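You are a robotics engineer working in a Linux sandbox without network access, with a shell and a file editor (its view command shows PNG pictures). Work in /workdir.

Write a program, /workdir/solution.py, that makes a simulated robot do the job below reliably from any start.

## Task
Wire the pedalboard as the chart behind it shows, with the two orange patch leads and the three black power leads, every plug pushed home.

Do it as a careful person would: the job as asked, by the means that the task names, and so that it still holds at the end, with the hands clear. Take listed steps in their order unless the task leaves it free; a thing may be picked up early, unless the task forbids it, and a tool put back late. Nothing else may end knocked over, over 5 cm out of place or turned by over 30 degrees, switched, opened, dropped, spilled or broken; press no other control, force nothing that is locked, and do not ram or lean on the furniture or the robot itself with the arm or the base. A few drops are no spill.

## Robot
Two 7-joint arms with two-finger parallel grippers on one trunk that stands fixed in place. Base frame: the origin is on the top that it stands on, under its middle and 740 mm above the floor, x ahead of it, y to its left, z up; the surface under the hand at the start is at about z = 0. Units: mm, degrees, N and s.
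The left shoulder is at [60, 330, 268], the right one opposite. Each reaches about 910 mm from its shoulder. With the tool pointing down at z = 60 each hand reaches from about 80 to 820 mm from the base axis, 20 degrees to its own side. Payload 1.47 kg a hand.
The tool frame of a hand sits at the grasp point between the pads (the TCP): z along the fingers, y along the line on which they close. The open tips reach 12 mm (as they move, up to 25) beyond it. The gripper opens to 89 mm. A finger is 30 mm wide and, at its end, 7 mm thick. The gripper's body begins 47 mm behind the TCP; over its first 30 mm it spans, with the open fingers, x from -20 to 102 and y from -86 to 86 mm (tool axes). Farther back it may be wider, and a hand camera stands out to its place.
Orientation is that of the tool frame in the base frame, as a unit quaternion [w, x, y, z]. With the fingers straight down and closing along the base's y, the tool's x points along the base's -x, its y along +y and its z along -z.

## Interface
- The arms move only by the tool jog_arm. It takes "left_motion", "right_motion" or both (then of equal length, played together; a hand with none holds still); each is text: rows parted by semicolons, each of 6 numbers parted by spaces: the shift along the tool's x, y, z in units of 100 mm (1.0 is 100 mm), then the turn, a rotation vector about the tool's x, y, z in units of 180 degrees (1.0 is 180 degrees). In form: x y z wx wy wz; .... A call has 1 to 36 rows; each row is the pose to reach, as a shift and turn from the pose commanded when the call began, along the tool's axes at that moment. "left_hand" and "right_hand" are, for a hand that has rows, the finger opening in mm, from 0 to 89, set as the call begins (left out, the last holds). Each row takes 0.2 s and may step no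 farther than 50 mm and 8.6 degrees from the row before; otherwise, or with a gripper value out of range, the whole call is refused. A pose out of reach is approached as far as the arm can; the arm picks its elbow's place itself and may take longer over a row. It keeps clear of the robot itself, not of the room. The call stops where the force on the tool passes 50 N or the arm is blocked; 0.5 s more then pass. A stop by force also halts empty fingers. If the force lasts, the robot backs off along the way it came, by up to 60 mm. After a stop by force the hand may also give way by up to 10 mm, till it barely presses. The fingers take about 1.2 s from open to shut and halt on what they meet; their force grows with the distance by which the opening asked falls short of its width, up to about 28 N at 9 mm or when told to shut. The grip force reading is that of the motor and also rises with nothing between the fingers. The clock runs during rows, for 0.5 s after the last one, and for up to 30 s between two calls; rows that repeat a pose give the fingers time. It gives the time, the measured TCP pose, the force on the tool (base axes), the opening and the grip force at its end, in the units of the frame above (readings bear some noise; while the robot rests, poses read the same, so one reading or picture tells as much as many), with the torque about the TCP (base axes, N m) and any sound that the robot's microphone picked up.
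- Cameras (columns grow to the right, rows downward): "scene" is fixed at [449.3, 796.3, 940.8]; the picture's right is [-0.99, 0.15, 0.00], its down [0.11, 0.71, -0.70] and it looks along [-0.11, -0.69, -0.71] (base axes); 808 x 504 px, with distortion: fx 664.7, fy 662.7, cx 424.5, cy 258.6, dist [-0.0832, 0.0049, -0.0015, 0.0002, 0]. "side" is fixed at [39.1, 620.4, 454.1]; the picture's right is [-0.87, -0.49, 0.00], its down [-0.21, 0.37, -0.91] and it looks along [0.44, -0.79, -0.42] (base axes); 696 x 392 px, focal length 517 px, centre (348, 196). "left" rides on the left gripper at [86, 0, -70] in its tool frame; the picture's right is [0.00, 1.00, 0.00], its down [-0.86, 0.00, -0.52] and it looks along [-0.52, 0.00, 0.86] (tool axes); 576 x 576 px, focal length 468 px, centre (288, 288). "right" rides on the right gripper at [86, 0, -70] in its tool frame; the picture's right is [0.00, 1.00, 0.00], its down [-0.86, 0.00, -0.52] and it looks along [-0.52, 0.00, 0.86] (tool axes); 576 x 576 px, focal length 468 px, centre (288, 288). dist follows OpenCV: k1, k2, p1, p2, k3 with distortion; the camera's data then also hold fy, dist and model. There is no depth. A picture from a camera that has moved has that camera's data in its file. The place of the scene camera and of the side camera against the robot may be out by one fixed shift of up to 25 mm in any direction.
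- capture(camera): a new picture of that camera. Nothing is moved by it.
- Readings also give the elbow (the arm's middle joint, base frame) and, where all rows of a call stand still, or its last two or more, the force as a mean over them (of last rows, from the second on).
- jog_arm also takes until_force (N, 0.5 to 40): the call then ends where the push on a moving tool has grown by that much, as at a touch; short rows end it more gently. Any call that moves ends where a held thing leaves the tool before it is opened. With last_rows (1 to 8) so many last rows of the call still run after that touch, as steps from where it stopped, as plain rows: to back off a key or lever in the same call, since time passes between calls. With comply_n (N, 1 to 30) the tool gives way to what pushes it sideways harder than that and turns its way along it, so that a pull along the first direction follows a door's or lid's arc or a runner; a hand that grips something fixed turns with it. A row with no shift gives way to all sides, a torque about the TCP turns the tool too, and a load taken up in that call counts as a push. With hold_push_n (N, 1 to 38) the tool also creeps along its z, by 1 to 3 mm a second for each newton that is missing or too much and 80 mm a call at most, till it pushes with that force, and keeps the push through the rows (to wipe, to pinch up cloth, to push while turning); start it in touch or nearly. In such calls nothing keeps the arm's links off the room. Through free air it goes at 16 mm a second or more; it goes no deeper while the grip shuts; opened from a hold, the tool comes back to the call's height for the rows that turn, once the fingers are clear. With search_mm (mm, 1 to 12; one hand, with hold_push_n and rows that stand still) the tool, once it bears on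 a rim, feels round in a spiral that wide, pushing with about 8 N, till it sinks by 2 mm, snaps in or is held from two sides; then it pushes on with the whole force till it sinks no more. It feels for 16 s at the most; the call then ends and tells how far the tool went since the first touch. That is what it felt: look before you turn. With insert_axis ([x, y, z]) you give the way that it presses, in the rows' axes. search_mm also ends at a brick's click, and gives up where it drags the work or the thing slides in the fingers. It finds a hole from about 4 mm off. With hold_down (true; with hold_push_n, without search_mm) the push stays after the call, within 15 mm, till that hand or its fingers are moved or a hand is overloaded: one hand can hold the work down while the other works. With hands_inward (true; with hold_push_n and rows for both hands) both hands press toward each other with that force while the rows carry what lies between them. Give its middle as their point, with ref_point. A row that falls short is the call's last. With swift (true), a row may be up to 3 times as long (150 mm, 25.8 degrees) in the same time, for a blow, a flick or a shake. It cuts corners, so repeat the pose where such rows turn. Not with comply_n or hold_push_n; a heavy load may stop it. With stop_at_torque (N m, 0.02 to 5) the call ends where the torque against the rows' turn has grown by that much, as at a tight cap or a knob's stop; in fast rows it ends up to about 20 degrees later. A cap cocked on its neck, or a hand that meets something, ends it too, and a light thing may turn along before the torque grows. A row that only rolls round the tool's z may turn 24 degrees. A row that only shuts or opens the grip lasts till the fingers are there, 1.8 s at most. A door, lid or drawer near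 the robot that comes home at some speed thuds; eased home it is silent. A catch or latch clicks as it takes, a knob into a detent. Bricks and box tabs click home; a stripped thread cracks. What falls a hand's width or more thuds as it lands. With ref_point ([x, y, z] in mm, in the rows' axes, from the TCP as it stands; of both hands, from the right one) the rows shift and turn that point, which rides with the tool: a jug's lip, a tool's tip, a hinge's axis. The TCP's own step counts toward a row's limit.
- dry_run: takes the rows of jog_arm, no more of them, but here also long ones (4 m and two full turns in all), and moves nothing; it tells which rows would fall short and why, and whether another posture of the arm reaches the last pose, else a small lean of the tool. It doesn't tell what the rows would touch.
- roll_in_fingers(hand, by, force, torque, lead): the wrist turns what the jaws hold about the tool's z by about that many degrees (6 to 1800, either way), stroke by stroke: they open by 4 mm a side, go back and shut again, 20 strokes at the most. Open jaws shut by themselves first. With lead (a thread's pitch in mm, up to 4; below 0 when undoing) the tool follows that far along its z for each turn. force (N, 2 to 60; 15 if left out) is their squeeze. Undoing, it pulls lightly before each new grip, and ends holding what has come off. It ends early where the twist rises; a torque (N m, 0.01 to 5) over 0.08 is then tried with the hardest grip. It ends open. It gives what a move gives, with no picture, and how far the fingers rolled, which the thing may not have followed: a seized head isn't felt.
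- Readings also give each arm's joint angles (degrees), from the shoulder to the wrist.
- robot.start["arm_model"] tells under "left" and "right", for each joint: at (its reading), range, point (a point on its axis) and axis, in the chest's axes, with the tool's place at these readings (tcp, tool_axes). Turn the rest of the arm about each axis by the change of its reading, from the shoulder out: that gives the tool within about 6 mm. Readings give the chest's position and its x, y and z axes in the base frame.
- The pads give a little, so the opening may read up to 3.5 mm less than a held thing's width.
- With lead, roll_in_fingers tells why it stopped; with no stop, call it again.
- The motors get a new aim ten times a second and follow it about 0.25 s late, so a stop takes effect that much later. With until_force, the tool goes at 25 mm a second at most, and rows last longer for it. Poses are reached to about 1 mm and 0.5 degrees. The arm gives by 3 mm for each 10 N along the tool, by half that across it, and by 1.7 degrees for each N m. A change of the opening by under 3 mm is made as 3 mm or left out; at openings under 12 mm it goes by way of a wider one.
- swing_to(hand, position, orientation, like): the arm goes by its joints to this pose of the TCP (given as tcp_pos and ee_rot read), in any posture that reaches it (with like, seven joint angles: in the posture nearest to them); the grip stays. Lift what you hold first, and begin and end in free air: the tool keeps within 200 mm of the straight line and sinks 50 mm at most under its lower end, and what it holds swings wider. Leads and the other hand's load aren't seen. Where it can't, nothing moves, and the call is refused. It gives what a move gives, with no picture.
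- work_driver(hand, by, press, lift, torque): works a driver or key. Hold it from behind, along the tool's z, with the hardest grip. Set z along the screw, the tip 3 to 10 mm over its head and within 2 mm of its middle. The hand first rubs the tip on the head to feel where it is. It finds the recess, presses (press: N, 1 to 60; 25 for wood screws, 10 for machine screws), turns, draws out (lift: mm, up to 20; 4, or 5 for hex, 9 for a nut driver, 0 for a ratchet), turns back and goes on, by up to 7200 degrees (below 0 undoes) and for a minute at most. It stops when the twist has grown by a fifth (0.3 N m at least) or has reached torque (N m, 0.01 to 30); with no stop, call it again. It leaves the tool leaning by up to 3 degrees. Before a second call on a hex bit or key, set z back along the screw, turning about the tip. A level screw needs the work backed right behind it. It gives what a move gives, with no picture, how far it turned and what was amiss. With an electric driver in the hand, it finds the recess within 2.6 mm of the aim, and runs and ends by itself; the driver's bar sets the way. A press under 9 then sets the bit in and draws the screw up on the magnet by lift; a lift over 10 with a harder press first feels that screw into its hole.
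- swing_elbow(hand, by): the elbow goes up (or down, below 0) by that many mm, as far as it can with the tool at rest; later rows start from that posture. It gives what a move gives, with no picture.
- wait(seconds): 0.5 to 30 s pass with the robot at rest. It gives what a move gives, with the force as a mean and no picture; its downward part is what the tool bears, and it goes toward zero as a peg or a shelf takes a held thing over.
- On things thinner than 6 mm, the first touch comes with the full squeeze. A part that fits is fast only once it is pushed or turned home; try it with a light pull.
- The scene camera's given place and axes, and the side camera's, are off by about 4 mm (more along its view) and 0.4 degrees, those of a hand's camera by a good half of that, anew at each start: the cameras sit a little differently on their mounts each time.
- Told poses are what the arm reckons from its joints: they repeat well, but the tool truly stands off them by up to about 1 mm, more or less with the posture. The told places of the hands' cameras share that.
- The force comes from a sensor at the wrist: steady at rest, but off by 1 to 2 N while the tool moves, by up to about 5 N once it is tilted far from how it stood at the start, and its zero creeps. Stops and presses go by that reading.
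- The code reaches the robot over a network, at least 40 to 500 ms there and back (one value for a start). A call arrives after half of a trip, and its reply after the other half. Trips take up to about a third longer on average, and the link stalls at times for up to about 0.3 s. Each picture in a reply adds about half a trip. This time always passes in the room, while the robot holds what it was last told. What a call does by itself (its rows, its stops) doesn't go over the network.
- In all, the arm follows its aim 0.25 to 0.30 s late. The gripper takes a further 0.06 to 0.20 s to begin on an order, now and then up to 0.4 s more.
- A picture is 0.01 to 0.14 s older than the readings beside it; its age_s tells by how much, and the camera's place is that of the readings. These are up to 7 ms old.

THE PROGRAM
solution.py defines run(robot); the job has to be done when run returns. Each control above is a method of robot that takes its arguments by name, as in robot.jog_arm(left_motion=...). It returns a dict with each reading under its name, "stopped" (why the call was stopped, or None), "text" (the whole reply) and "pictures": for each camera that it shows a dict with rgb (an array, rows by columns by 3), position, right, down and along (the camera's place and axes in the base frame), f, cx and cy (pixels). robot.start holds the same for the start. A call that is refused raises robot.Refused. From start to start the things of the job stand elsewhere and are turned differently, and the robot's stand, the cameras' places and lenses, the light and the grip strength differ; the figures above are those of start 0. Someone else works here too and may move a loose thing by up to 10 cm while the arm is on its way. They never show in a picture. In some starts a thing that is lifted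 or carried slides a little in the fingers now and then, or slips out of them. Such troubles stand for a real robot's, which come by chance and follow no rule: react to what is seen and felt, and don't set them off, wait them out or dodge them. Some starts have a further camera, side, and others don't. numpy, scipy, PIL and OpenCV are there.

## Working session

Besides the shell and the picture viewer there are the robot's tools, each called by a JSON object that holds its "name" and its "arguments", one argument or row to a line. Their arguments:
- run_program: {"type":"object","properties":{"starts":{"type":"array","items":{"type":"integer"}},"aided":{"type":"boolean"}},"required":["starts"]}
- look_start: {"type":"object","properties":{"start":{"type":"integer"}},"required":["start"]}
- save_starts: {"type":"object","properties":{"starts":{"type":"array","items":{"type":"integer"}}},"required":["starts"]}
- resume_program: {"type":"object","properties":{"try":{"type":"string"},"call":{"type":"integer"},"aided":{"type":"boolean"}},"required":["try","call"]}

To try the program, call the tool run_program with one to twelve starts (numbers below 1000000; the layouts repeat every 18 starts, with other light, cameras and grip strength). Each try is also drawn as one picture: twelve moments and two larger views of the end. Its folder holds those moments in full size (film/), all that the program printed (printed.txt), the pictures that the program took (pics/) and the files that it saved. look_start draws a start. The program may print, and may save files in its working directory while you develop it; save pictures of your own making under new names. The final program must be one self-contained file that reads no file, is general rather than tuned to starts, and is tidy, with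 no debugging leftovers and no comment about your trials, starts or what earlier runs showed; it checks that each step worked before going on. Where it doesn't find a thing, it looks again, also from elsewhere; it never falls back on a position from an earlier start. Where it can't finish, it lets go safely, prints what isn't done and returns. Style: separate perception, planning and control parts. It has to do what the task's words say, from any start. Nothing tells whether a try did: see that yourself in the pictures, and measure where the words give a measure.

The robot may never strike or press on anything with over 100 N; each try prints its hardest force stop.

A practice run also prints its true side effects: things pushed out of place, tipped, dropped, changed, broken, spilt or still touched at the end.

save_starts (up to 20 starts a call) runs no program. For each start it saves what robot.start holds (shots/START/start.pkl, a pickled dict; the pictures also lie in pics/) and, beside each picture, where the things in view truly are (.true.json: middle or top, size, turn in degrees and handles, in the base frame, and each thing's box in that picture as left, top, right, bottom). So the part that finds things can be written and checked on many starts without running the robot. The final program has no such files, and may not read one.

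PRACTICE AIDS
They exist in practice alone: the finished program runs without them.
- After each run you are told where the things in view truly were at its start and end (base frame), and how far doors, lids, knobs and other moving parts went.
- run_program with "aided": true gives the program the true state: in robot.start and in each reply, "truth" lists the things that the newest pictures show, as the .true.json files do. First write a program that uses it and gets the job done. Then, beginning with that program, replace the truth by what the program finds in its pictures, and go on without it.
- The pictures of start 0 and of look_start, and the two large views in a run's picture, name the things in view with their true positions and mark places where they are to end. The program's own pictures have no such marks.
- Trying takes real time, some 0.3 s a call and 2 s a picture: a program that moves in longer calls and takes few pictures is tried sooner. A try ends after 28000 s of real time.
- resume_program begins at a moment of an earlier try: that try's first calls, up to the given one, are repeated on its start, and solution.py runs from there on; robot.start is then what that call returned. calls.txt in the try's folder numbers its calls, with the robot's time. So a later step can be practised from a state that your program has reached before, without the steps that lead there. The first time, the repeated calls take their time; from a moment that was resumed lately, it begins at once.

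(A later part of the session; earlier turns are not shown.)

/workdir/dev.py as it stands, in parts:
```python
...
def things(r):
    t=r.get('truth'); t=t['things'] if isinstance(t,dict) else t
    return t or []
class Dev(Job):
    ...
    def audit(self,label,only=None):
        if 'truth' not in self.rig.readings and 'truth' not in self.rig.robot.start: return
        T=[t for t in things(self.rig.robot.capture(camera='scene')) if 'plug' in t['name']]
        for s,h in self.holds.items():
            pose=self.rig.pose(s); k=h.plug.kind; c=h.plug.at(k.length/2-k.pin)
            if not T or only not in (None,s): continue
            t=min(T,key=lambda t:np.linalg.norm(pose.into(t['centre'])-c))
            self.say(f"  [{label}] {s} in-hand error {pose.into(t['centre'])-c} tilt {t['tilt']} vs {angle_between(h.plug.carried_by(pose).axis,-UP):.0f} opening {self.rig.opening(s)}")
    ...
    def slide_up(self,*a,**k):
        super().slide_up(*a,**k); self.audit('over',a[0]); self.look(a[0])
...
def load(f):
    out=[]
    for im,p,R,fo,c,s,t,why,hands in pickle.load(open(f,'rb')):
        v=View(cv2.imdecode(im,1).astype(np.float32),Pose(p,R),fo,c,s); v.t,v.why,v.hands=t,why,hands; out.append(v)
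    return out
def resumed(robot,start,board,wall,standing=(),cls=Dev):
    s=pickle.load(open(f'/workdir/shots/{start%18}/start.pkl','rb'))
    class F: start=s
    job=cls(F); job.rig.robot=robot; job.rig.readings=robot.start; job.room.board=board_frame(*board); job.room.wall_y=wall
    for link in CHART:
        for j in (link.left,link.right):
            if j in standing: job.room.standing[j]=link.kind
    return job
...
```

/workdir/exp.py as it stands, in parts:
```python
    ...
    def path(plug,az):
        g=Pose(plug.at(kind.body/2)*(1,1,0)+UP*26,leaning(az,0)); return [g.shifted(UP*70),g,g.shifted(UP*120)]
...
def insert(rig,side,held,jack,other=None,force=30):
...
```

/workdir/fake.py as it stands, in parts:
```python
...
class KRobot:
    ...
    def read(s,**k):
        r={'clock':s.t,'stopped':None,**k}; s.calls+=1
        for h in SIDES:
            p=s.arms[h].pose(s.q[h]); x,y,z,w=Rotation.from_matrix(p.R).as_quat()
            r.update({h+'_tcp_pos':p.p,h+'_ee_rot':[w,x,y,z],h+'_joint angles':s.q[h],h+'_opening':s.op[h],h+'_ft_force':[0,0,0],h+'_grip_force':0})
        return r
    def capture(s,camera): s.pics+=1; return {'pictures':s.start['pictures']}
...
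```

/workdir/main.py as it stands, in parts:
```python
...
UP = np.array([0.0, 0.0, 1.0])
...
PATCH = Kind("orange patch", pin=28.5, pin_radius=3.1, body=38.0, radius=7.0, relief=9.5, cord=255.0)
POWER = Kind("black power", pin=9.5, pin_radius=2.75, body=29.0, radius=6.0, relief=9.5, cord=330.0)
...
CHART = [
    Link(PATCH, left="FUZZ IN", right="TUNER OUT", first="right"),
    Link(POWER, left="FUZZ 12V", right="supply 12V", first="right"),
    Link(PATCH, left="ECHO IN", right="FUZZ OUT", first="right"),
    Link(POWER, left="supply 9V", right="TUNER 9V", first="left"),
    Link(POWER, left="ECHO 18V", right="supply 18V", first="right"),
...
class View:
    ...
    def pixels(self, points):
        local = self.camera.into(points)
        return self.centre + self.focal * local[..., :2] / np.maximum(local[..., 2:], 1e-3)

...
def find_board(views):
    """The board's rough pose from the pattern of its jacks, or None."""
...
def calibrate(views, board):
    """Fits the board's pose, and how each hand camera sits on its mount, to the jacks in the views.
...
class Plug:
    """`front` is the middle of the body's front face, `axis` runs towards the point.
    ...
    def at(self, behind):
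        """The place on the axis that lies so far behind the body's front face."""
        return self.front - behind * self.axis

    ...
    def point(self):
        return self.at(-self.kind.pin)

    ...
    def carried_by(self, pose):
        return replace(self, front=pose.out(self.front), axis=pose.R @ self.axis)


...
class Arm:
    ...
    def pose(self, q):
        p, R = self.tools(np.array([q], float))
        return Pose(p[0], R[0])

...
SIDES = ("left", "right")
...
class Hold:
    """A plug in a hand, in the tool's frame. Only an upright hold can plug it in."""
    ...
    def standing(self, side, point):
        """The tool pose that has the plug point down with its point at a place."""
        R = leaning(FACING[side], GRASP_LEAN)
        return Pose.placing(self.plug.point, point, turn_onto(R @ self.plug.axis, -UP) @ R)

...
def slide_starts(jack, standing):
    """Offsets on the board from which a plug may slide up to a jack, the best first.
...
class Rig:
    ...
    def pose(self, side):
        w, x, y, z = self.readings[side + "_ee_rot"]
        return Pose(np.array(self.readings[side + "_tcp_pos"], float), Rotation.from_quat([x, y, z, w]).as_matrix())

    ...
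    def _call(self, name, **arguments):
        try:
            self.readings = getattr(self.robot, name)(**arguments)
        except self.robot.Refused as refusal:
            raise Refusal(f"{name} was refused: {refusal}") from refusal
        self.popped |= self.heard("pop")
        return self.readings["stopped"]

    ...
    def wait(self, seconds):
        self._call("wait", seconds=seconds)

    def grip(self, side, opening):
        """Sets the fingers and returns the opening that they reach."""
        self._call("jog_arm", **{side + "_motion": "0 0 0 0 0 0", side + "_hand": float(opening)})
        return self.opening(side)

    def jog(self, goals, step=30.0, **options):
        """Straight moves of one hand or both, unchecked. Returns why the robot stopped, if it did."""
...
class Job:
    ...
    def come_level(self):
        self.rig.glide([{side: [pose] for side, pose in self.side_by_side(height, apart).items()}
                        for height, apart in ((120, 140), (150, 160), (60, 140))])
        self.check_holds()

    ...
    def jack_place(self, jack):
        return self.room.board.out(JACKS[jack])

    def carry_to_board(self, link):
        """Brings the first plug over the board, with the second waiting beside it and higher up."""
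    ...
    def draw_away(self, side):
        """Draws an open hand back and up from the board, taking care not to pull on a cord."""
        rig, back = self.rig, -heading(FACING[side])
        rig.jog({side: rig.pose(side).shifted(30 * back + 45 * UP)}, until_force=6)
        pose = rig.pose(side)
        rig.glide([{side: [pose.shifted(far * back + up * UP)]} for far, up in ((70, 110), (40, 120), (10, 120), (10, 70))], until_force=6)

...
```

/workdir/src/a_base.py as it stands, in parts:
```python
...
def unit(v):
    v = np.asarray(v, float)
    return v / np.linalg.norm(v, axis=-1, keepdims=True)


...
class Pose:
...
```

```bash
cd /workdir && cut -c1-220 runs/020_start21/printed.txt | grep -v '^_' | head -150
```

```text
42 s: the board is at [396.9 -79.6  64.1], the wall at y = -486
48 s:   lying 338,-431:0.59 159,-174:0.48 149,-209:0.51 328,-396:0.55
57 s:   close [ 326.4 -396.3    7. ] moved 1.2 score 0.67 way (0, False)
62 s: the right hand has taken up the orange patch lead
72 s:   [hung] right in-hand error [ 1.6 -0.6  0.1] tilt 77 vs 74 opening 13.6
100 s:   hanging off [ 4.1 -2.5 -5. ] tilt 4 score 0.70
109 s:   shut True score 0.68 tilt 6 opening 14.0
109 s: the left hand has a plug upright
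140 s:   hanging off [ 0.5 18.7 -5.6] tilt 10 score 0.67
150 s:   shut True score 0.68 tilt 10 opening 14.0
150 s: the right hand has a plug upright
164 s:   [over] right in-hand error [ 0.2 -0.1  0.4] tilt 0 vs 1 opening 14.0
171 s:   push True miss [ 1.3  1.5 -1.8]  it sank and bears again, or is held fro
172 s: TUNER OUT is plugged
187 s:   [over] left in-hand error [ 0.1  0.4 -1.4] tilt 5 vs 0 opening 14.0
205 s:   push False miss [-5.9 -1.7 23.8] 
224 s:   push False miss [  4.   -7.5 -13.4] it sank and bears again, or is held from
235 s:   [over] left in-hand error [  2.    0.9 -15.7] tilt 71 vs 1 opening 14.0
256 s:   push False miss [  6.1   4.  -13.2] 
273 s:   push False miss [ 10.4   6.2 -13.6] 
284 s:   [over] left in-hand error [  1.5   0.8 -16.4] tilt 74 vs 0 opening 14.0
304 s:   push False miss [ -0.6   6.2 -12.3] 
321 s:   push False miss [ -2.3  13.1 -12.3] 
324 s: the plug did not snap into FUZZ IN
332 s:   shut True score 0.00 tilt 0 opening 14.0
337 s:     pull_out/next_step: None heard pop
337 s: the plug has slipped out of the right hand
343 s:     move/_with_growing_caution: stopped (left hand): the held thing left the tool; the commanded pose is now the measured  heard thud
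343 s: stopped (left hand): the held thing left the tool; the commanded pose is now the measured one
343 s: the plug has slipped out of the left hand
349 s:     pick/next_step: None heard thud
350 s:   lying 300,-338:0.62 217,-274:0.62 150,-209:0.50 160,-174:0.47
362 s:   close [ 159.6 -175.1    7. ] moved 1.1 score 0.70 way (30, True)
368 s: the right hand has taken up the orange patch lead
383 s:   [hung] right in-hand error [-0.9 -0.2  0.3] tilt 47 vs 45 opening 14.0
402 s:   hanging off [ 7.  -9.6 -3.7] tilt 6 score 0.69
412 s:   shut True score 0.69 tilt 6 opening 13.6
412 s: the left hand has a plug upright
439 s:   hanging off [-13.8  21.8  -2.3] tilt 23 score 0.68
451 s:   shut True score 0.68 tilt 23 opening 14.0
451 s: the right hand has a plug upright
465 s:   [over] right in-hand error [1.1 0.4 0.5] tilt 1 vs 0 opening 14.0
472 s:   push True miss [ 1.   1.  -1.2]  it sank and bears again, or is held fro
473 s: TUNER OUT is plugged
487 s:   [over] left in-hand error [ 0.4  1.2 -0.5] tilt 1 vs 0 opening 13.6
496 s:   push True miss [ 0.3 -1.3 -2.5] it sank and bears again, or is held from
497 s: FUZZ IN is plugged
506 s:   [done] [('o', [-40.0, -54.0, 61.0])]
516 s:   lying 213,289:0.64 190,261:0.60 234,136:0.55 234,101:0.58 410,188:0.37
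525 s:   close [190.5 261.3   6. ] moved 0.4 score 0.52 way (30, False)
530 s: the left hand has taken up the black power lead
540 s:   [hung] left in-hand error [-0.5 -0.4 -1.2] tilt 45 vs 45 opening 11.6
568 s:   hanging off [ 5.2  9.4 -2. ] tilt 4 score 0.75
575 s:   shut True score 0.78 tilt 5 opening 11.6
575 s: the right hand has a plug upright
605 s:   hanging off [-12.3  -6.7   6.5] tilt 33 score 0.75
613 s:   shut True score 0.77 tilt 33 opening 11.6
613 s: the left hand has a plug upright
626 s:   [over] right in-hand error [ 0.2 -0.2 -0. ] tilt 3 vs 0 opening 11.6
645 s:   push False miss [ 1.5 -2.6  2.2] 
662 s:   push False miss [0.9 0.3 1.3] 
674 s:   [over] right in-hand error [-1.1 -0.3 -2. ] tilt 2 vs 0 opening 11.6
680 s:   push True miss [ 1.  1. -3.]  it sank and bears again, or is held fro
682 s: supply 12V is plugged
696 s:   [over] left in-hand error [0.1 0.6 0.2] tilt 1 vs 0 opening 11.6
704 s:   push True miss [ 0.4  0.4 -0.8] it sank and bears again, or is held from
706 s: FUZZ 12V is plugged
715 s:   [done] [('o', [-38.0, -56.0, 55.0]), ('b', [-10.0, -17.0, 38.0])]
723 s:   lying 300,-338:0.62 217,-274:0.62
732 s:   close [ 214.7 -272.5    7. ] moved 2.6 score 0.69 way (30, False)
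737 s: the right hand has taken up the orange patch lead
747 s:   [hung] right in-hand error [ 2.6 -0.1 -1.7] tilt 46 vs 45 opening 14.0
767 s:   hanging off [-26.3 -18.   -6.5] tilt 20 score 0.67
789 s:   hanging off [-26.5 -17.9  -6.7] tilt 20 score 0.67
803 s: the fingers missed the hanging plug
803 s:   [hung] right in-hand error [ 3.1  0.  -1.7] tilt 46 vs 45 opening 14.0
822 s:   hanging off [ 11.4 -29.1  -8.1] tilt 22 score 0.70
832 s:   shut True score 0.69 tilt 23 opening 14.0
832 s: the left hand has a plug upright
864 s:   hanging off [-7.7 21.  11.8] tilt 34 score 0.68
886 s:   hanging off [-7.3 21.5 11.5] tilt 34 score 0.68
896 s:   shut True score 0.50 tilt 35 opening 14.0
896 s: the right hand has a plug upright
911 s:   [over] right in-hand error [-11.2  -0.5   5.2] tilt 21 vs 0 opening 13.6
931 s:   push False miss [ -1.6  12.5 -11.9] 
948 s:   push False miss [ -6.4  13.  -12.4] 
960 s:   [over] right in-hand error [-8.   0.3  2.9] tilt 10 vs 0 opening 13.6
965 s:   push False miss [ 1.1  5.6 -4.5]  it sank and bears again, or is held fro
976 s:   push False miss [  5.   12.6 -10.7]  it sank and bears again, or is held fro
989 s:   [over] right in-hand error [-10.1  -0.2   1.3] tilt 10 vs 0 opening 13.6
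997 s:   push False miss [-3.4  6.7 -5.6]  it sank and bears again, or is held fro
1006 s:   push False miss [-4.6 14.  -9.5]  it sank and bears again, or is held fro
1010 s: the plug did not snap into FUZZ OUT
1037 s:   hanging off [11.  21.6  7.7] tilt 32 score 0.67
1044 s:   shut True score 0.69 tilt 32 opening 14.0
1044 s: the right hand has a plug upright
1059 s:   [over] right in-hand error [1.  0.2 0.9] tilt 1 vs 0 opening 14.0
1066 s:   push True miss [ 0.8  1.5 -0.6]  it sank and bears again, or is held fro
1067 s: FUZZ OUT is plugged
1084 s:   [over] left in-hand error [-0.5  0.2 -0.8] tilt 3 vs 0 opening 14.0
1091 s:   push True miss [ 0.4 -2.6 -3.5] it sank and bears again, or is held from
1092 s: ECHO IN is plugged
1101 s:   [done] [('o', [-38.0, -56.0, 50.0]), ('o', [47.0, 51.0, 62.0]), ('b', [-6.0, -23.0, 29.0])]
1109 s:   lying 234,101:0.59 234,137:0.54 409,188:0.35 243,101:0.39 405,224:0.37
1116 s:   close [233.8 100.6   6. ] moved 0.6 score 0.51 way (0, False)
1122 s: the left hand has taken up the black power lead
1133 s:   [hung] left in-hand error [ 0.2 -0.5 -0.2] tilt 75 vs 75 opening 11.6
1152 s:   hanging off [ 4.3 -1.8  1.8] tilt 4 score 0.75
1161 s:   shut True score 0.78 tilt 4 opening 11.6
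1161 s: the right hand has a plug upright
1192 s:   hanging off [-21.9 -12.1   0.6] tilt 15 score 0.72
1202 s:   shut True score 0.76 tilt 16 opening 11.6
1202 s: the left hand has a plug upright
1218 s:   [over] left in-hand error [ 0.4  1.3 -0.4] tilt 2 vs 0 opening 11.2
1223 s:   push True miss [ 0.1 -1.4 -1.6] it sank and bears again, or is held from
1225 s: supply 9V is plugged
1242 s:   [over] right in-hand error [ 0.3 -0.4 -0.1] tilt 1 vs 0 opening 11.6
1261 s:   push False miss [1.3 2.3 3.1] 
1278 s:   push False miss [1.  0.7 1.9] 
1290 s:   [over] right in-hand error [-0.9 -0.3 -1.8] tilt 2 vs 0 opening 11.6
1295 s:   push True miss [ 1.4  0.2 -2. ]  it sank and bears again, or is held fro
1297 s: TUNER 9V is plugged
1309 s:   [done] [('o', [-38.0, -57.0, 48.0]), ('o', [44.0, 38.0, 53.0]), ('b', [-9.0, -17.0, 53.0]), ('b', [-6.0, -23.0, 29.0])]
1319 s:   lying 405,224:0.37 411,189:0.36
1327 s:   close [409.9 188.5   6. ] moved 1.3 score 0.55 way (0, False)
1333 s: the left hand has taken up the black power lead
1344 s:   [hung] left in-hand error [-0.2 -0.1  0.3] tilt 75 vs 75 opening 11.6
1364 s:   hanging off [ 3.3 -2.8  1.5] tilt 4 score 0.74
1373 s:   shut True score 0.79 tilt 3 opening 11.6
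1373 s: the right hand has a plug upright
1403 s:   hanging off [-19.2 -11.8   0.5] tilt 16 score 0.73
1414 s:   shut True score 0.76 tilt 16 opening 11.6
1414 s: the left hand has a plug upright
1431 s:   [over] right in-hand error [ 0.5 -0.4  0.3] tilt 1 vs 0 opening 11.6
1436 s:   push True miss [ 1.1  0.9 -0.7]  it sank and bears again, or is held fro
1437 s: supply 18V is plugged
1454 s:   [over] left in-hand error [-0.2  1.  -1.2] tilt 2 vs 0 opening 11.6
1461 s:   push True miss [ 0.1 -1.7 -2.3] it sank and bears again, or is held from
1462 s: ECHO 18V is plugged
1471 s:   [done] [('o', [-36.0, -57.0, 45.0]), ('o', [44.0, 38.0, 53.0]), ('b', [-8.0, -18.0, 49.0]), ('b', [-6.0, 21.0, 50.0]), ('b', [-6.0, -23.0, 29.0])]
standing 10
```

```bash
cd /workdir && cut -c1-220 runs/020_start26/printed.txt | grep -v '^_' | head -120
```

```text
40 s: the board is at [398.6 -79.8  64.7], the wall at y = -486
46 s:   lying 194,-301:0.57 191,-337:0.59 183,-193:0.33 181,-229:0.44
53 s:   close [ 193.4 -300.2    7. ] moved 1.1 score 0.68 way (30, False)
58 s: the right hand has taken up the orange patch lead
68 s:   [hung] right in-hand error [1.8 0.2 0.4] tilt 46 vs 45 opening 14.0
94 s:   hanging off [  6.  -11.2  -4.4] tilt 4 score 0.66
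103 s:   shut True score 0.65 tilt 7 opening 14.0
103 s: the left hand has a plug upright
132 s:   hanging off [-1.5 20.3 -2.9] tilt 25 score 0.65
143 s:   shut True score 0.65 tilt 25 opening 14.0
143 s: the right hand has a plug upright
157 s:   [over] right in-hand error [-0.4  0.1 -1.8] tilt 1 vs 0 opening 14.0
165 s:   push True miss [-0.6  1.4 -4.5]  it sank and bears again, or is held fro
166 s: TUNER OUT is plugged
180 s:   [over] left in-hand error [ 0.9 -0.3 -2.4] tilt 3 vs 0 opening 14.0
190 s:   push True miss [-0.4 -3.1 -4.9] it sank and bears again, or is held from
191 s: FUZZ IN is plugged
200 s:   [done] [('o', [-42.0, -59.0, 75.0])]
208 s:   lying 192,244:0.54 253,167:0.46 258,202:0.35 177,211:0.51 206,18:0.59 205,54:0.59
216 s:   close [205.6  18.2   6. ] moved 0.4 score 0.47 way (0, False)
221 s: the left hand has taken up the black power lead
232 s:   [hung] left in-hand error [-0.4  0.4  0.8] tilt 75 vs 75 opening 11.6
250 s:   hanging off [34.9 18.9 17.5] tilt 22 score 0.74
272 s:   hanging off [-12.5  31.2  16.5] tilt 23 score 0.68
282 s:   shut True score 0.74 tilt 23 opening 11.2
282 s: the right hand has a plug upright
315 s:   hanging off [ 29.3 -20.2  11.4] tilt 26 score 0.68
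337 s:   hanging off [35.8  6.7  9.1] tilt 26 score 0.68
347 s:   shut True score 0.69 tilt 26 opening 11.6
347 s: the left hand has a plug upright
359 s:   [over] right in-hand error [ 0.6  0.2 -0.7] tilt 0 vs 0 opening 11.2
378 s:   push False miss [-0.4  2.3  1.4] 
388 s:   push True miss [ 0.1 -1.1 -7.8]  it sank and bears again, or is held fro
389 s: supply 12V is plugged
404 s:   [over] left in-hand error [ 1.5  0.6 -1.4] tilt 1 vs 0 opening 11.6
409 s:   push True miss [-0.7 -2.5 -2.6] it sank and bears again, or is held from
410 s: FUZZ 12V is plugged
419 s:   [done] [('o', [-42.0, -59.0, 75.0]), ('b', [62.0, 32.0, 39.0])]
426 s:   lying 181,-229:0.43 183,-193:0.34
439 s:   close [ 183.3 -192.1    7. ] moved 0.9 score 0.64 way (15, True)
444 s: the right hand has taken up the orange patch lead
459 s:   [hung] right in-hand error [ 0.9 -0.   0.4] tilt 60 vs 60 opening 14.0
477 s:   hanging off [ 19.9 -12.9   5.3] tilt 14 score 0.66
507 s:   hanging off [21.4 10.9  3.2] tilt 14 score 0.65
516 s:   shut True score 0.66 tilt 14 opening 14.0
516 s: the left hand has a plug upright
549 s:   hanging off [-17.4  25.3  -5.5] tilt 17 score 0.66
570 s:   hanging off [-29.4   5.4  -6.2] tilt 17 score 0.63
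581 s:   shut True score 0.66 tilt 17 opening 14.0
581 s: the right hand has a plug upright
594 s:   [over] right in-hand error [ 1.3  0.2 -1.4] tilt 1 vs 0 opening 14.0
600 s:   push True miss [-0.5  2.8 -2.8]  it sank and bears again, or is held fro
601 s: FUZZ OUT is plugged
604 s:     draw_away/plug_in: stopped in row 2 (right hand): the force on the tool changed by as much as was asked; the  heard None
605 s:     glide/draw_away: stopped in row 1 (right hand): the force on the tool changed by as much as was asked; the  heard None
605 s: stopped in row 1 (right hand): the force on the tool changed by as much as was asked; the commanded pose now lies on the row's line, as far along as the tool got
613 s:   [over] left in-hand error [ 1.3 -0.4 -0.5] tilt 1 vs 0 opening 14.0
620 s:   push True miss [-0.7 -2.1 -2.8] it sank and bears again, or is held from
621 s: ECHO IN is plugged
630 s:   [done] [('o', [-34.0, 50.0, 58.0]), ('o', [-42.0, -59.0, 75.0]), ('b', [49.0, 22.0, 50.0])]
633 s:     move/_with_growing_caution: stopped (right hand): the force on the tool passed its limit at 63 N (the readings are fro heard None
633 s: stopped (right hand): the force on the tool passed its limit at 63 N (the readings are from after the stop); the commanded pose is now the measured one
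634 s:     move/_with_growing_caution: stopped (right hand): the force on the tool passed its limit at 60 N (the readings are fro heard None
634 s: stopped (right hand): the force on the tool passed its limit at 60 N (the readings are from after the stop); the commanded pose is now the measured one
636 s:     move/_with_growing_caution: stopped (right hand): the force on the tool passed its limit at 60 N (the readings are fro heard None
636 s: stopped (right hand): the force on the tool passed its limit at 60 N (the readings are from after the stop); the commanded pose is now the measured one
637 s:     move/_with_growing_caution: stopped (right hand): the force on the tool passed its limit at 63 N (the readings are fro heard None
637 s: stopped (right hand): the force on the tool passed its limit at 63 N (the readings are from after the stop); the commanded pose is now the measured one
638 s:     move/_with_growing_caution: None heard pop, thud, thud
642 s:   lying 192,244:0.54 253,167:0.46 258,202:0.33 177,211:0.51
650 s:   close [176.  211.4   6. ] moved 0.6 score 0.51 way (15, False)
655 s: the left hand has taken up the black power lead
665 s:   [hung] left in-hand error [-0.6  0.3  0.3] tilt 60 vs 60 opening 11.6
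683 s:   hanging off [ 5.1  1.3 -0.5] tilt 3 score 0.71
692 s:   shut True score 0.76 tilt 3 opening 11.6
692 s: the right hand has a plug upright
720 s:   hanging off [-10.7  -7.3   4. ] tilt 23 score 0.74
730 s:   shut True score 0.76 tilt 23 opening 11.6
730 s: the left hand has a plug upright
744 s:   [over] left in-hand error [ 0.4  0.2 -1.5] tilt 2 vs 0 opening 11.6
749 s:   push True miss [-0.8 -1.2 -2.2] it sank and bears again, or is held from
751 s: supply 9V is plugged
768 s:   [over] right in-hand error [ 0.9  0.1 -0.4] tilt 0 vs 0 opening 11.6
773 s:   push True miss [-0.4  0.9 -1.4]  it sank and bears again, or is held fro
774 s: TUNER 9V is plugged
786 s:   [done] [('o', [-34.0, 50.0, 58.0]), ('o', [-44.0, -61.0, 63.0]), ('b', [28.0, -77.0, 42.0]), ('b', [-11.0, -17.0, 66.0])]
800 s: FUZZ 12V is empty
815 s: supply 9V is empty
817 s: FUZZ OUT is empty
826 s:   lying 258,202:0.60 253,167:0.57
833 s:   close [251.8 167.4   6. ] moved 1.4 score 0.50 way (0, False)
839 s: the left hand has taken up the black power lead
849 s:   [hung] left in-hand error [-0.4  0.9 -0.2] tilt 75 vs 75 opening 11.6
866 s:   hanging off [ 4.6 -1.1  0.3] tilt 3 score 0.73
876 s:   shut True score 0.76 tilt 4 opening 11.6
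876 s: the right hand has a plug upright
904 s:   hanging off [-14.5  -7.6   1.8] tilt 16 score 0.73
914 s:   shut True score 0.76 tilt 16 opening 11.6
914 s: the left hand has a plug upright
929 s:   [over] right in-hand error [ 0.4 -0.3 -0.9] tilt 2 vs 0 opening 11.6
941 s:   push True miss [-0.4  1.1 -2.1]  it sank and bears again, or is held fro
942 s: supply 18V is plugged
959 s:   [over] left in-hand error [-0.  -0.4 -0.8] tilt 1 vs 0 opening 11.6
977 s:   push False miss [-0.1  3.2  1.6] 
987 s:   push True miss [-0.7 -1.3 -5.7] it sank and bears again, or is held from
988 s: ECHO 18V is plugged
997 s:   [done] [('o', [-34.0, 49.0, 57.0]), ('o', [-45.0, -61.0, 61.0]), ('b', [26.0, -75.0, 40.0]), ('b', [-8.0, 13.0, 75.0]), ('b', [-11.0, -17.0, 65.0])]
1004 s:     pull_out/next_step: stopped in row 2 (right hand): the force on the tool changed by as much as was asked; the  heard None
1014 s: the fingers did not get hold of the plug in supply 12V
1020 s:     pull_out/next_step: stopped in row 2 (right hand): the force on the tool changed by as much as was asked; the  heard None
1030 s: the fingers did not get hold of the plug in supply 12V
1037 s:     pull_out/next_step: stopped in row 2 (right hand): the force on the tool changed by as much as was asked; the  heard None
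1047 s: the fingers did not get hold of the plug in supply 12V
1055 s:   shut True score 0.00 tilt 0 opening 11.6
1059 s:     pull_out/next_step: None heard pop
1090 s:   hanging off [-33.3 -45.8  24. ] tilt 23 score 0.72
1099 s:   shut True score 0.72 tilt 23 opening 11.2
1099 s: the left hand has a plug upright
1111 s:   [over] right in-hand error [-0.3  0.3  0.6] tilt 6 vs 0 opening 11.6
1117 s:   push True miss [-0.9  2.2 -4.5]  it sank and bears again, or is held fro
```

View /workdir/runs/020_start26/film/07_666s.png

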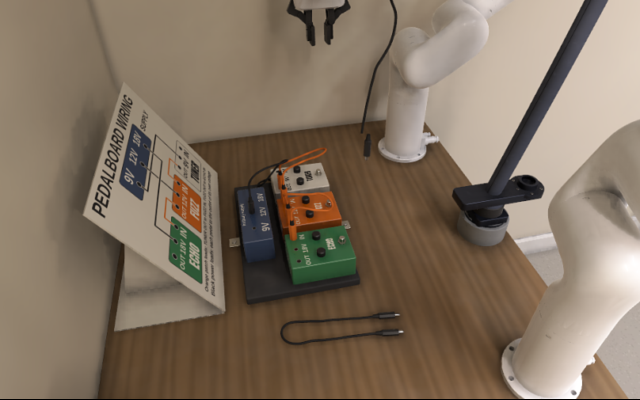

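```bash
cd /workdir && cat > held_data.py <<'E'
from dev import *
import re,glob
def samples(pattern='runs/020_start*'):
    out=[]
    for d in sorted(glob.glob(pattern)):
        V=load(d+'/views.pkl'); L=open(d+'/printed.txt').read().split('\n')
        overs=[l for l in L if '[over]' in l]; S=[v for v in V if v.why=='slide_up']
        assert len(overs)==len(S),(d,len(overs),len(S))
        for l,v in zip(overs,S):
            m=re.search(r'\[over\] (\w+) in-hand error \[(.*?)\] tilt (\d+) vs (\d+) opening ([\d.]+)',l)
            p,R,op,h=v.hands[v.side]
            kind=PATCH if h[0][0]>7.7 else POWER
            kind=PATCH if op>12.8 else POWER
            v.err=np.array(m[2].split(),float); v.tilt=int(m[3]); v.pose=Pose(p,R); v.plug=Plug(kind,*h); v.run=d[-2:]
            v.shut=[u for u in V if u.why=='shut_on' and u.side==v.side and u.t<v.t][-1]
            out.append(v)
    return out
def crop(v,plug,scale=3,draw=True,gamma=0.6):
    c=v.pixels(plug.at(8)); x0=int(c[0]-55); y0=int(c[1]-135)
    im=(255*(v.rgb/255)**gamma).astype(np.uint8)[:,:,::-1]
    im=cv2.resize(im[max(y0,0):y0+250,x0:x0+110],None,fx=scale,fy=scale,interpolation=cv2.INTER_CUBIC).copy()
    im=np.pad(im,((0,250*scale-im.shape[0]),(0,0),(0,0)))
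    if draw:
        k=plug.kind; a=unit(np.cross(plug.axis,[0.3,0.5,0.1])); b=np.cross(plug.axis,a)
        for s,r in ((0,k.radius),(k.body,k.radius),(-k.pin,k.pin_radius)):
            for t in np.radians(np.arange(0,360,20)):
                q=(v.pixels(plug.at(s)+r*(a*np.cos(t)+b*np.sin(t)))-(x0,max(y0,0))+0.5)*scale
                cv2.circle(im,tuple(q.astype(int)),1,(0,255,0),-1)
    return im
if __name__=='__main__':
    S=samples(); print(len(S))
    for i,v in enumerate(S): print(i,v.run,round(v.t),v.side,v.plug.kind.name,v.err,v.tilt)
E
python3 held_data.py
```

```text
94
0 21 164 right orange patch [ 0.2 -0.1  0.4] 0
1 21 187 left orange patch [ 0.1  0.4 -1.4] 5
2 21 235 left orange patch [  2.    0.9 -15.7] 71
3 21 284 left orange patch [  1.5   0.8 -16.4] 74
4 21 465 right orange patch [1.1 0.4 0.5] 1
5 21 487 left orange patch [ 0.4  1.2 -0.5] 1
6 21 626 right black power [ 0.2 -0.2 -0. ] 3
7 21 674 right black power [-1.1 -0.3 -2. ] 2
8 21 696 left black power [0.1 0.6 0.2] 1
9 21 911 right orange patch [-11.2  -0.5   5.2] 21
10 21 960 right orange patch [-8.   0.3  2.9] 10
11 21 989 right orange patch [-10.1  -0.2   1.3] 10
12 21 1059 right orange patch [1.  0.2 0.9] 1
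13 21 1084 left orange patch [-0.5  0.2 -0.8] 3
14 21 1218 left black power [ 0.4  1.3 -0.4] 2
15 21 1242 right black power [ 0.3 -0.4 -0.1] 1
16 21 1290 right black power [-0.9 -0.3 -1.8] 2
17 21 1431 right black power [ 0.5 -0.4  0.3] 1
18 21 1454 left black power [-0.2  1.  -1.2] 2
19 22 163 right orange patch [ 0.  -0.5 -0.1] 0
20 22 183 left orange patch [ 2.  -0.5 -2.8] 4
21 22 229 left orange patch [  1.4  -0.2 -14.8] 73
22 22 276 left orange patch [  0.6  -0.7 -16.5] 76
23 22 390 right orange patch [ 1.2 -0.1  2.7] 1
24 22 412 left orange patch [-0.7 -0.  -3.1] 1
25 22 542 right black power [ 0.2  0.  -0.4] 2
26 22 564 left black power [ 1.2 -0.  -1.4] 0
27 22 689 right orange patch [-0.3  0.5 -2.7] 1
28 22 714 left orange patch [ 1.6  0.1 -3.2] 4
29 22 761 left orange patch [ 3.8 -0.  -7. ] 30
30 22 801 left orange patch [  2.1   0.4 -18.3] 75
31 22 910 right orange patch [1.7 0.  1.6] 2
32 22 934 left orange patch [ 0.4 -0.  -3. ] 2
33 22 1059 left black power [ 0.8  0.2 -1.6] 1
34 22 1082 right black power [0.1 0.  0.7] 1
35 22 1253 right black power [-0.1 -0.7 -0.3] 1
36 22 1277 left black power [ 0.3 -0.2 -1.8] 1
37 26 157 right orange patch [-0.4  0.1 -1.8] 1
38 26 180 left orange patch [ 0.9 -0.3 -2.4] 3
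39 26 359 right black power [ 0.6  0.2 -0.7] 0
40 26 404 left black power [ 1.5  0.6 -1.4] 1
41 26 594 right orange patch [ 1.3  0.2 -1.4] 1
42 26 613 left orange patch [ 1.3 -0.4 -0.5] 1
43 26 744 left black power [ 0.4  0.2 -1.5] 2
44 26 768 right black power [ 0.9  0.1 -0.4] 0
45 26 929 right black power [ 0.4 -0.3 -0.9] 2
46 26 959 left black power [-0.  -0.4 -0.8] 1
47 26 1111 right black power [-0.3  0.3  0.6] 6
48 26 1133 left black power [ 0.  -0.  -1.1] 0
49 31 166 right orange patch [-1.4 -0.8 -0.6] 2
50 31 187 left orange patch [ 2.3 -0.2 -2.4] 3
51 31 419 right black power [-1.7 -0.1  1.4] 5
52 31 464 right black power [-4.7 -0.7 -1.8] 3
53 31 489 left black power [-7.7  0.2  2.3] 7
54 31 520 left black power [-10.2   0.3  -5.7] 38
55 31 566 left black power [-9.3  0.2 -5.8] 40
56 31 772 right orange patch [-0.7 -0.2  1.6] 1
57 31 795 left orange patch [ 2.   0.5 -2.3] 3
58 31 922 left black power [ 1.2  0.5 -1.9] 1
59 31 952 left black power [-1.6  0.1 -6.1] 3
60 31 981 left black power [-1.6  0.6 -5.2] 1
61 31 1055 left black power [ 0.6  0.5 -1.1] 2
62 31 1094 left black power [-0.6  0.1 -2.3] 4
63 31 1117 right black power [-0.2 -0.5  1.9] 3
64 31 1164 right black power [-1.2 -0.8 -1.7] 8
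65 31 1209 right black power [-2.5 -0.3 -2.8] 29
66 31 1310 left black power [ 1.   0.  -0.4] 1
67 31 1334 right black power [-0.9 -0.6  0.7] 2
68 31 1466 right black power [-1.3 -1.   1.5] 1
69 31 1491 left black power [ 0.3  0.1 -1.4] 1
70 35 193 right orange patch [0.9 0.5 0.1] 1
71 35 218 left orange patch [-0.5 -0.4 -0.5] 1
72 35 352 right black power [ 0.6 -0.1  0.2] 2
73 35 376 left black power [-1.   0.2  0.4] 2
74 35 547 right orange patch [-0.1 -0.1 -2.4] 2
75 35 572 left orange patch [-1.  -0.5 -0.4] 1
76 35 711 left black power [-1.1  0.4  0.5] 1
77 35 737 right black power [0.7 0.5 0.1] 1
78 35 900 right black power [-0.2 -0.1 -0.1] 1
79 35 947 left black power [-0.3 -0.2  0.3] 0
80 42 198 right orange patch [-0.6  0.  -0.4] 0
81 42 221 left orange patch [ 0.5  0.1 -0.5] 1
82 42 364 right black power [ 0.1 -0.1 -0.8] 2
83 42 408 left black power [-0.6 -0.2 -1.5] 0
84 42 575 right orange patch [-0.8  0.2  0.8] 0
85 42 600 left orange patch [ 1.8  0.4 -2.3] 1
86 42 744 left black power [ 0.3  0.3 -2.2] 0
87 42 792 right black power [-0.1 -0.6 -0.7] 2
88 42 1056 right black power [-1.1 -0.8 -0.7] 3
89 42 1083 left black power [-12.1   1.    1.1] 2
90 42 1132 left black power [-14.   -0.3  -3.9] 40
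91 42 1181 left black power [-14.3   0.3  -3.6] 39
92 42 1296 right black power [ 0.3 -0.5  0.8] 1
93 42 1324 left black power [ 0.2 -0.5 -2.4] 2
```

```bash
cd /workdir && python3 - <<'E'
from held_data import *
S=samples()
rows=[[1,20,38,50,71,9],[6,53,58,59,89,47]]
cv2.imwrite('tmp/a.png',np.vstack([np.hstack([crop(S[i],S[i].plug.carried_by(S[i].pose)) for i in r]) for r in rows]))
E
```

```text
(no output)
```

View /workdir/tmp/a.png

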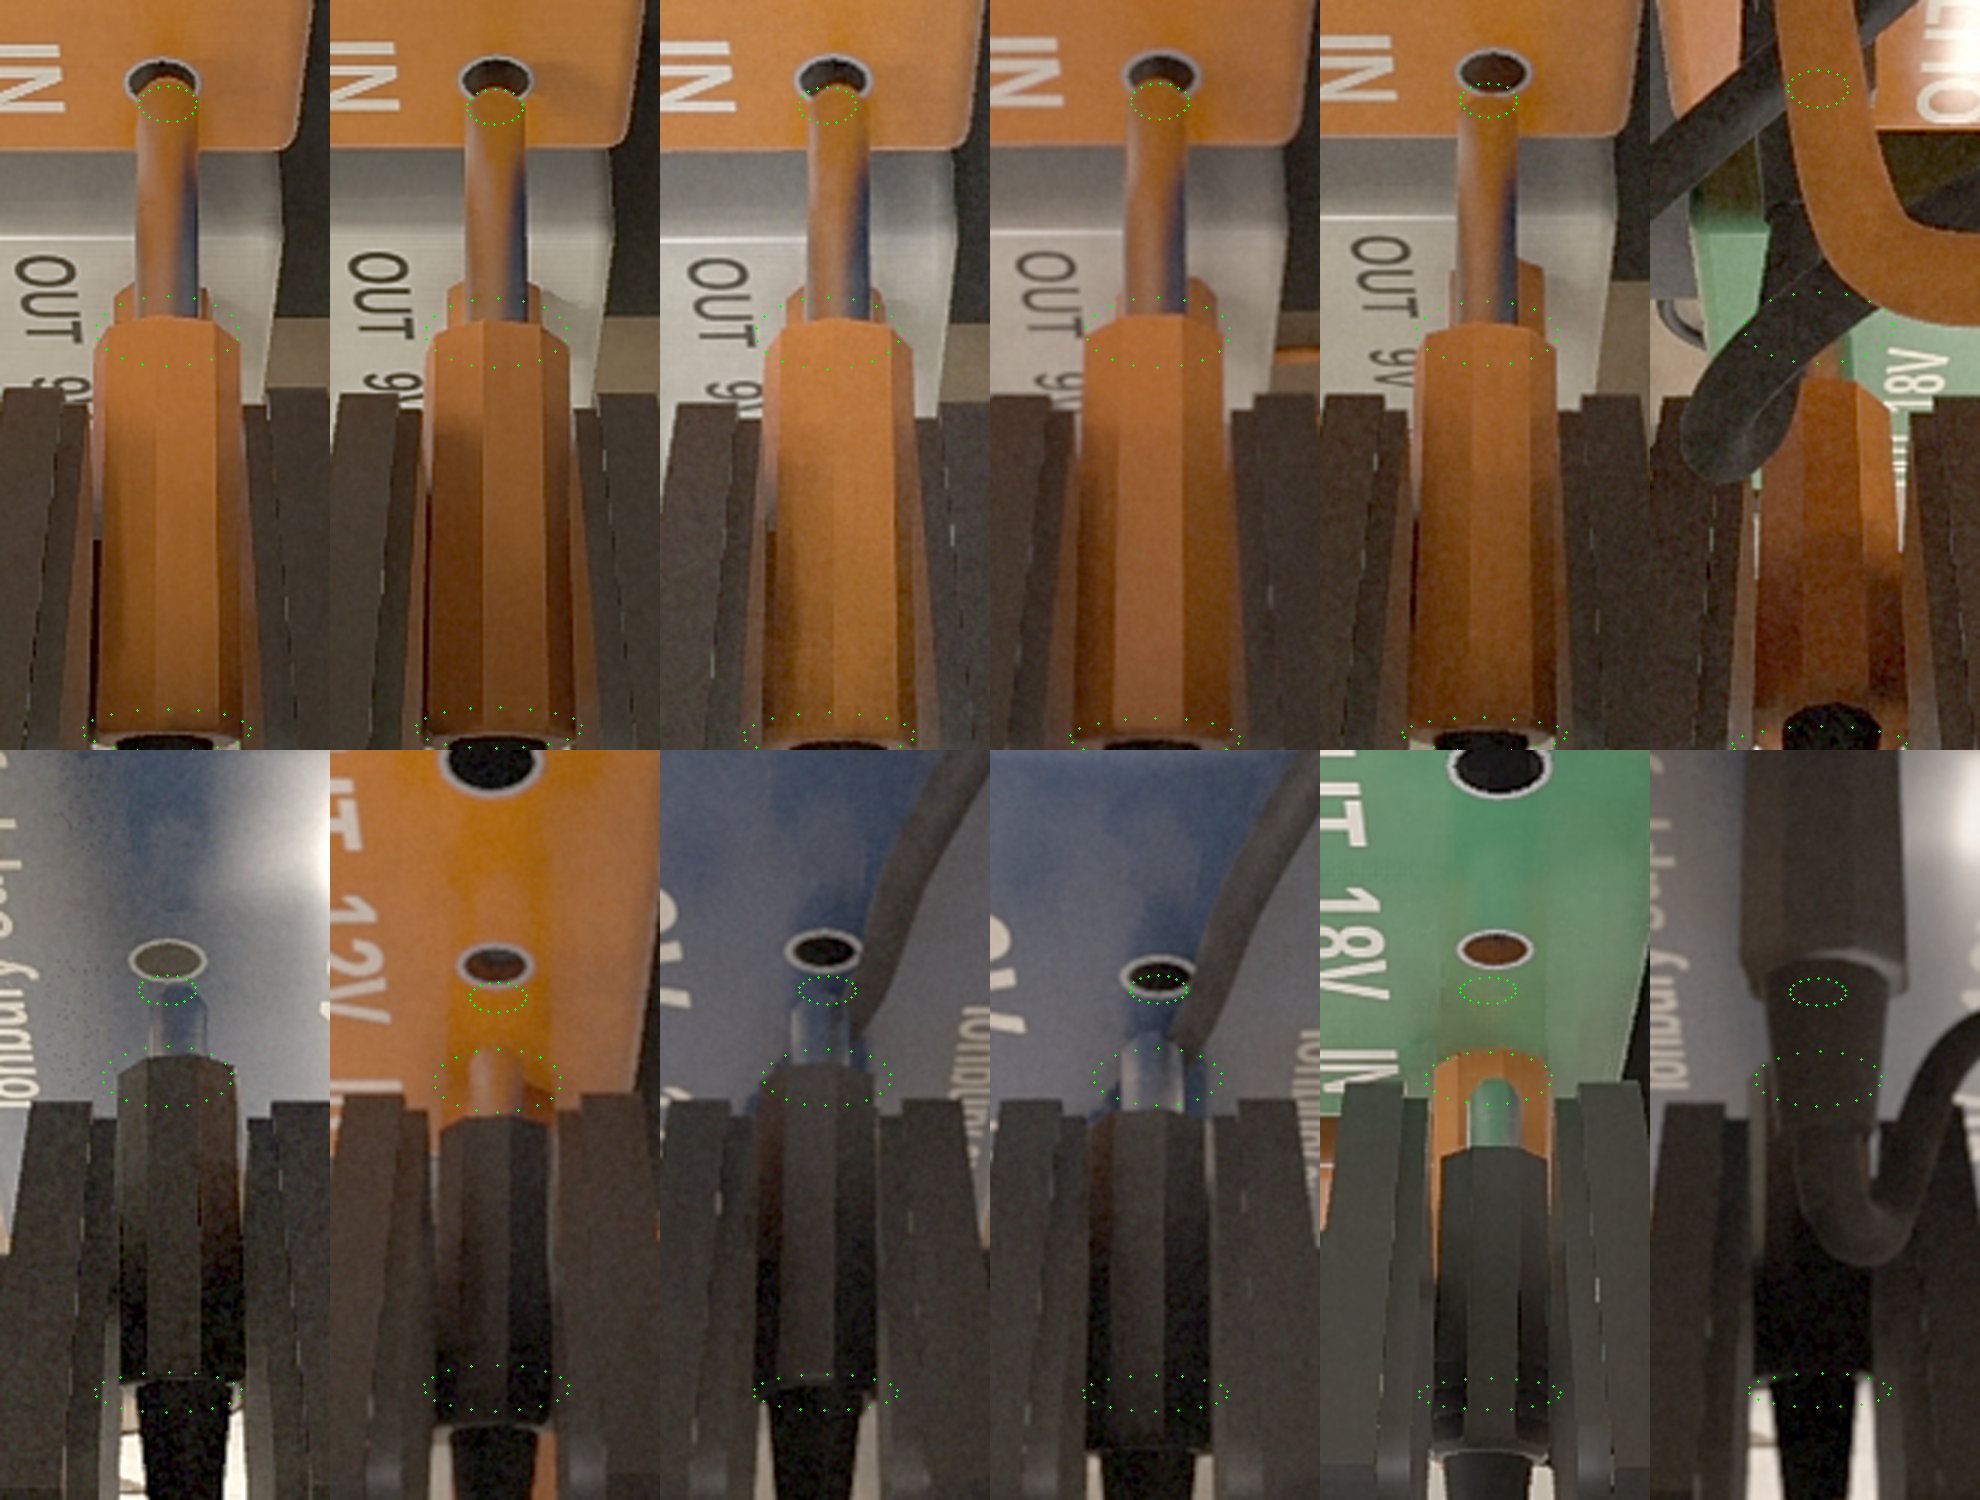

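```bash
cd /workdir && sed -n 60,100p runs/020_start21/calls.txt | cut -c1-330; python3 - <<'E'
import pickle
s=pickle.load(open('shots/3/start.pkl','rb')); print({k:v for k,v in s.items() if k not in('pictures','arm_model','text')})
E
grep -rn "torque" --include=printed.txt runs | head -20 | cut -c1-260
```

```text
60 109.6 s capture
61 110.9 s swing_to
62 112.7 s jog_arm
63 113.9 s swing_to
64 115.7 s jog_arm
65 117.7 s jog_arm
66 119.2 s jog_arm
67 120.2 s jog_arm
68 122.9 s swing_to
69 125.5 s swing_to
70 134.3 s wait
71 134.6 s capture
72 135.0 s capture
73 136.8 s swing_to
74 138.3 s swing_to
75 138.6 s capture
76 140.3 s swing_to
77 140.6 s capture
78 144.5 s jog_arm
79 146.1 s jog_arm
80 147.1 s jog_arm
81 147.3 s capture
82 149.8 s jog_arm
83 150.1 s capture
84 152.5 s jog_arm
85 155.1 s jog_arm
86 156.8 s jog_arm
87 158.0 s jog_arm
88 159.8 s jog_arm
89 161.5 s jog_arm
90 164.5 s jog_arm
91 164.8 s capture
92 165.2 s capture
93 170.9 s jog_arm
94 172.3 s jog_arm
95 175.3 s jog_arm
96 181.4 s jog_arm
97 183.2 s jog_arm
98 185.0 s jog_arm
99 186.7 s jog_arm
100 187.0 s capture
{'stopped': None, 'clock': 0.0, 'left_tcp_pos': [424.5, 183.8, 289.4], 'left_ee_rot': [0.0, 0.001, 1.0, 0.0], 'left_ft_force': [0.0, 0.0, 0.0], 'left_ft_torque': [0.0, 0.0, 0.0], 'left_opening': 88.8, 'left_grip_force': 0.1, 'left_joint angles': [70.5, -23.0, -41.3, 123.3, -15.5, 75.0, -144.4], 'left_elbow': [65.8, 414.9, 552.9], 'right_tcp_pos': [334.5, -202.7, 362.8], 'right_ee_rot': [0.0, -0.001, 1.0, 0.0], 'right_ft_force': [0.0, 0.0, 0.0], 'right_ft_torque': [0.0, 0.0, 0.0], 'right_opening': 88.8, 'right_grip_force': 0.1, 'right_joint angles': [18.4, -33.6, 4.5, 125.0, 2.4, 88.5, -158.0], 'right_elbow': [-53.9, -363.9, 541.0], 'chest position': [0.0, 0.1, 267.9], 'chest axes': [[1.0,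 0.0004, 0.0], [-0.0004, 1.0, 0.0], [0.0, 0.0, 1.0]]}
runs/002_start0/printed.txt:7:left_ft_torque: [0.01, -0.02, 0.0]
runs/002_start0/printed.txt:15:right_ft_torque: [0.01, -0.01, 0.01]
runs/008_start2/printed.txt:13:clock: 92.5 | left_tcp_pos: [397.2, -44.5, 224.4] | left_ee_rot: [0.186, 0.682, 0.683, -0.183] | left_ft_force: [-0.2, 0.6, -0.5] | left_mean force: [-0.23, 0.66, -0.41] | left_ft_torque: [-0.1, -0.01, 0.02] | left_opening: 14.0 
```

```bash
cd /workdir && cat >> dev.py <<'E'
def restore(robot,run,t,standing=(),cls=Dev):
    """A job as it stood in an earlier run just after time t (holds from the last view before t)."""
    V=load(f'/workdir/runs/{run}/views.pkl'); start=int(run.split('start')[1])
    first=min(v.t for v in V if v.why=='pick_plug'); S=[v for v in V if v.t<first and v.why=='look_from'][:6]
    job=resumed(robot,start,(0,0,0,0),-486,standing,cls)
    job.room.board,job.rig.mounts,_=calibrate(S,find_board(S))
    for s,(p,R,op,h) in [v for v in V if v.t<=t][-1].hands.items():
        if h is not None and robot.start[s+'_opening']<15: job.holds[s]=Hold(Plug(PATCH if op>12.8 else POWER,*h),True)
    return job
E
cat > solution.py <<'E'
import sys; sys.path.insert(0,'/workdir')
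from dev import *
def run(robot):
    job=restore(robot,'020_start21',150.2); rig=job.rig; link=CHART[0]
    print(job.room.board.p, job.holds.keys())
    def ft(label):
        rig.wait(0.5); r=rig.readings
        print(label,{s:(r[s+'_ft_force'],r[s+'_ft_torque']) for s in SIDES}); job.audit(label)
    T=[t for t in things(robot.capture(camera='scene')) if 'plug' in t['name']]; print(T[0])
    ft('start'); job.come_level(); ft('level'); job.carry_to_board(link); ft('carried')
    place=job.jack_place('TUNER OUT')
    Job.slide_up(job,'right',place,job.room.board.R@slide_starts('TUNER OUT',{})[0],False); ft('slid')
    hold=job.holds['right']
    def mean(side,n=4):
        F=[];Tq=[]
        for _ in range(n):
            rig.wait(0.5); F.append(rig.readings[side+'_ft_force']); Tq.append(rig.readings[side+'_ft_torque'])
        print('   F',F,'T',Tq); return np.mean(F,0),np.mean(Tq,0)
    def touch(side,point,force):
        hold=job.holds[side]
        rig.jog({side:hold.standing(side,point+4*UP)}); F0,T0=mean(side)
        s=rig.jog({side:hold.standing(side,point-8*UP)},step=1,until_force=force); F1,T1=mean(side)
        F,Tq=F1-F0,(T1-T0)*1000; pose=rig.pose(side); rz=point[2]-pose.p[2]
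        r=np.array([(rz*F[0]-Tq[1])/F[2],(Tq[0]+rz*F[1])/F[2],rz])
        print('touch',side,'F',F,'felt - believed',pose.p+r-hold.plug.carried_by(pose).point,str(s)[:30]); job.audit('touch',side)
        rig.jog({side:hold.standing(side,point+4*UP)})
    touch('right',place+(12,0,0),6); touch('right',place+(12,0,0),10)
    rig.jog({'right':hold.standing('right',place+4*UP)})
    s=rig.jog({'right':hold.standing('right',place-40*UP)},step=2,until_force=5); print('descent',s,hold.plug.carried_by(rig.pose('right')).front-place,rig.readings['clock']); ft('in')
    rig._call('jog_arm',right_motion='; '.join(['0 0 0 0 0 0']*15),hold_push_n=32,insert_axis=hold.plug.axis.tolist())
    print(rig.readings['text']); print(hold.plug.carried_by(rig.pose('right')).front-place); ft('pushed')
    rig.grip('right',21); del job.holds['right']; job.room.standing['TUNER OUT']=PATCH; job.draw_away('right'); ft('away')
    place=job.jack_place('FUZZ IN')
    Job.slide_up(job,'left',place,job.room.board.R@slide_starts('FUZZ IN',job.room.standing)[0],False); ft('slid')
    touch('left',place+(14,0,0),6); touch('left',place+(14,0,0),6); touch('left',place+(14,0,0),10)
E
```

```text
(no output)
```

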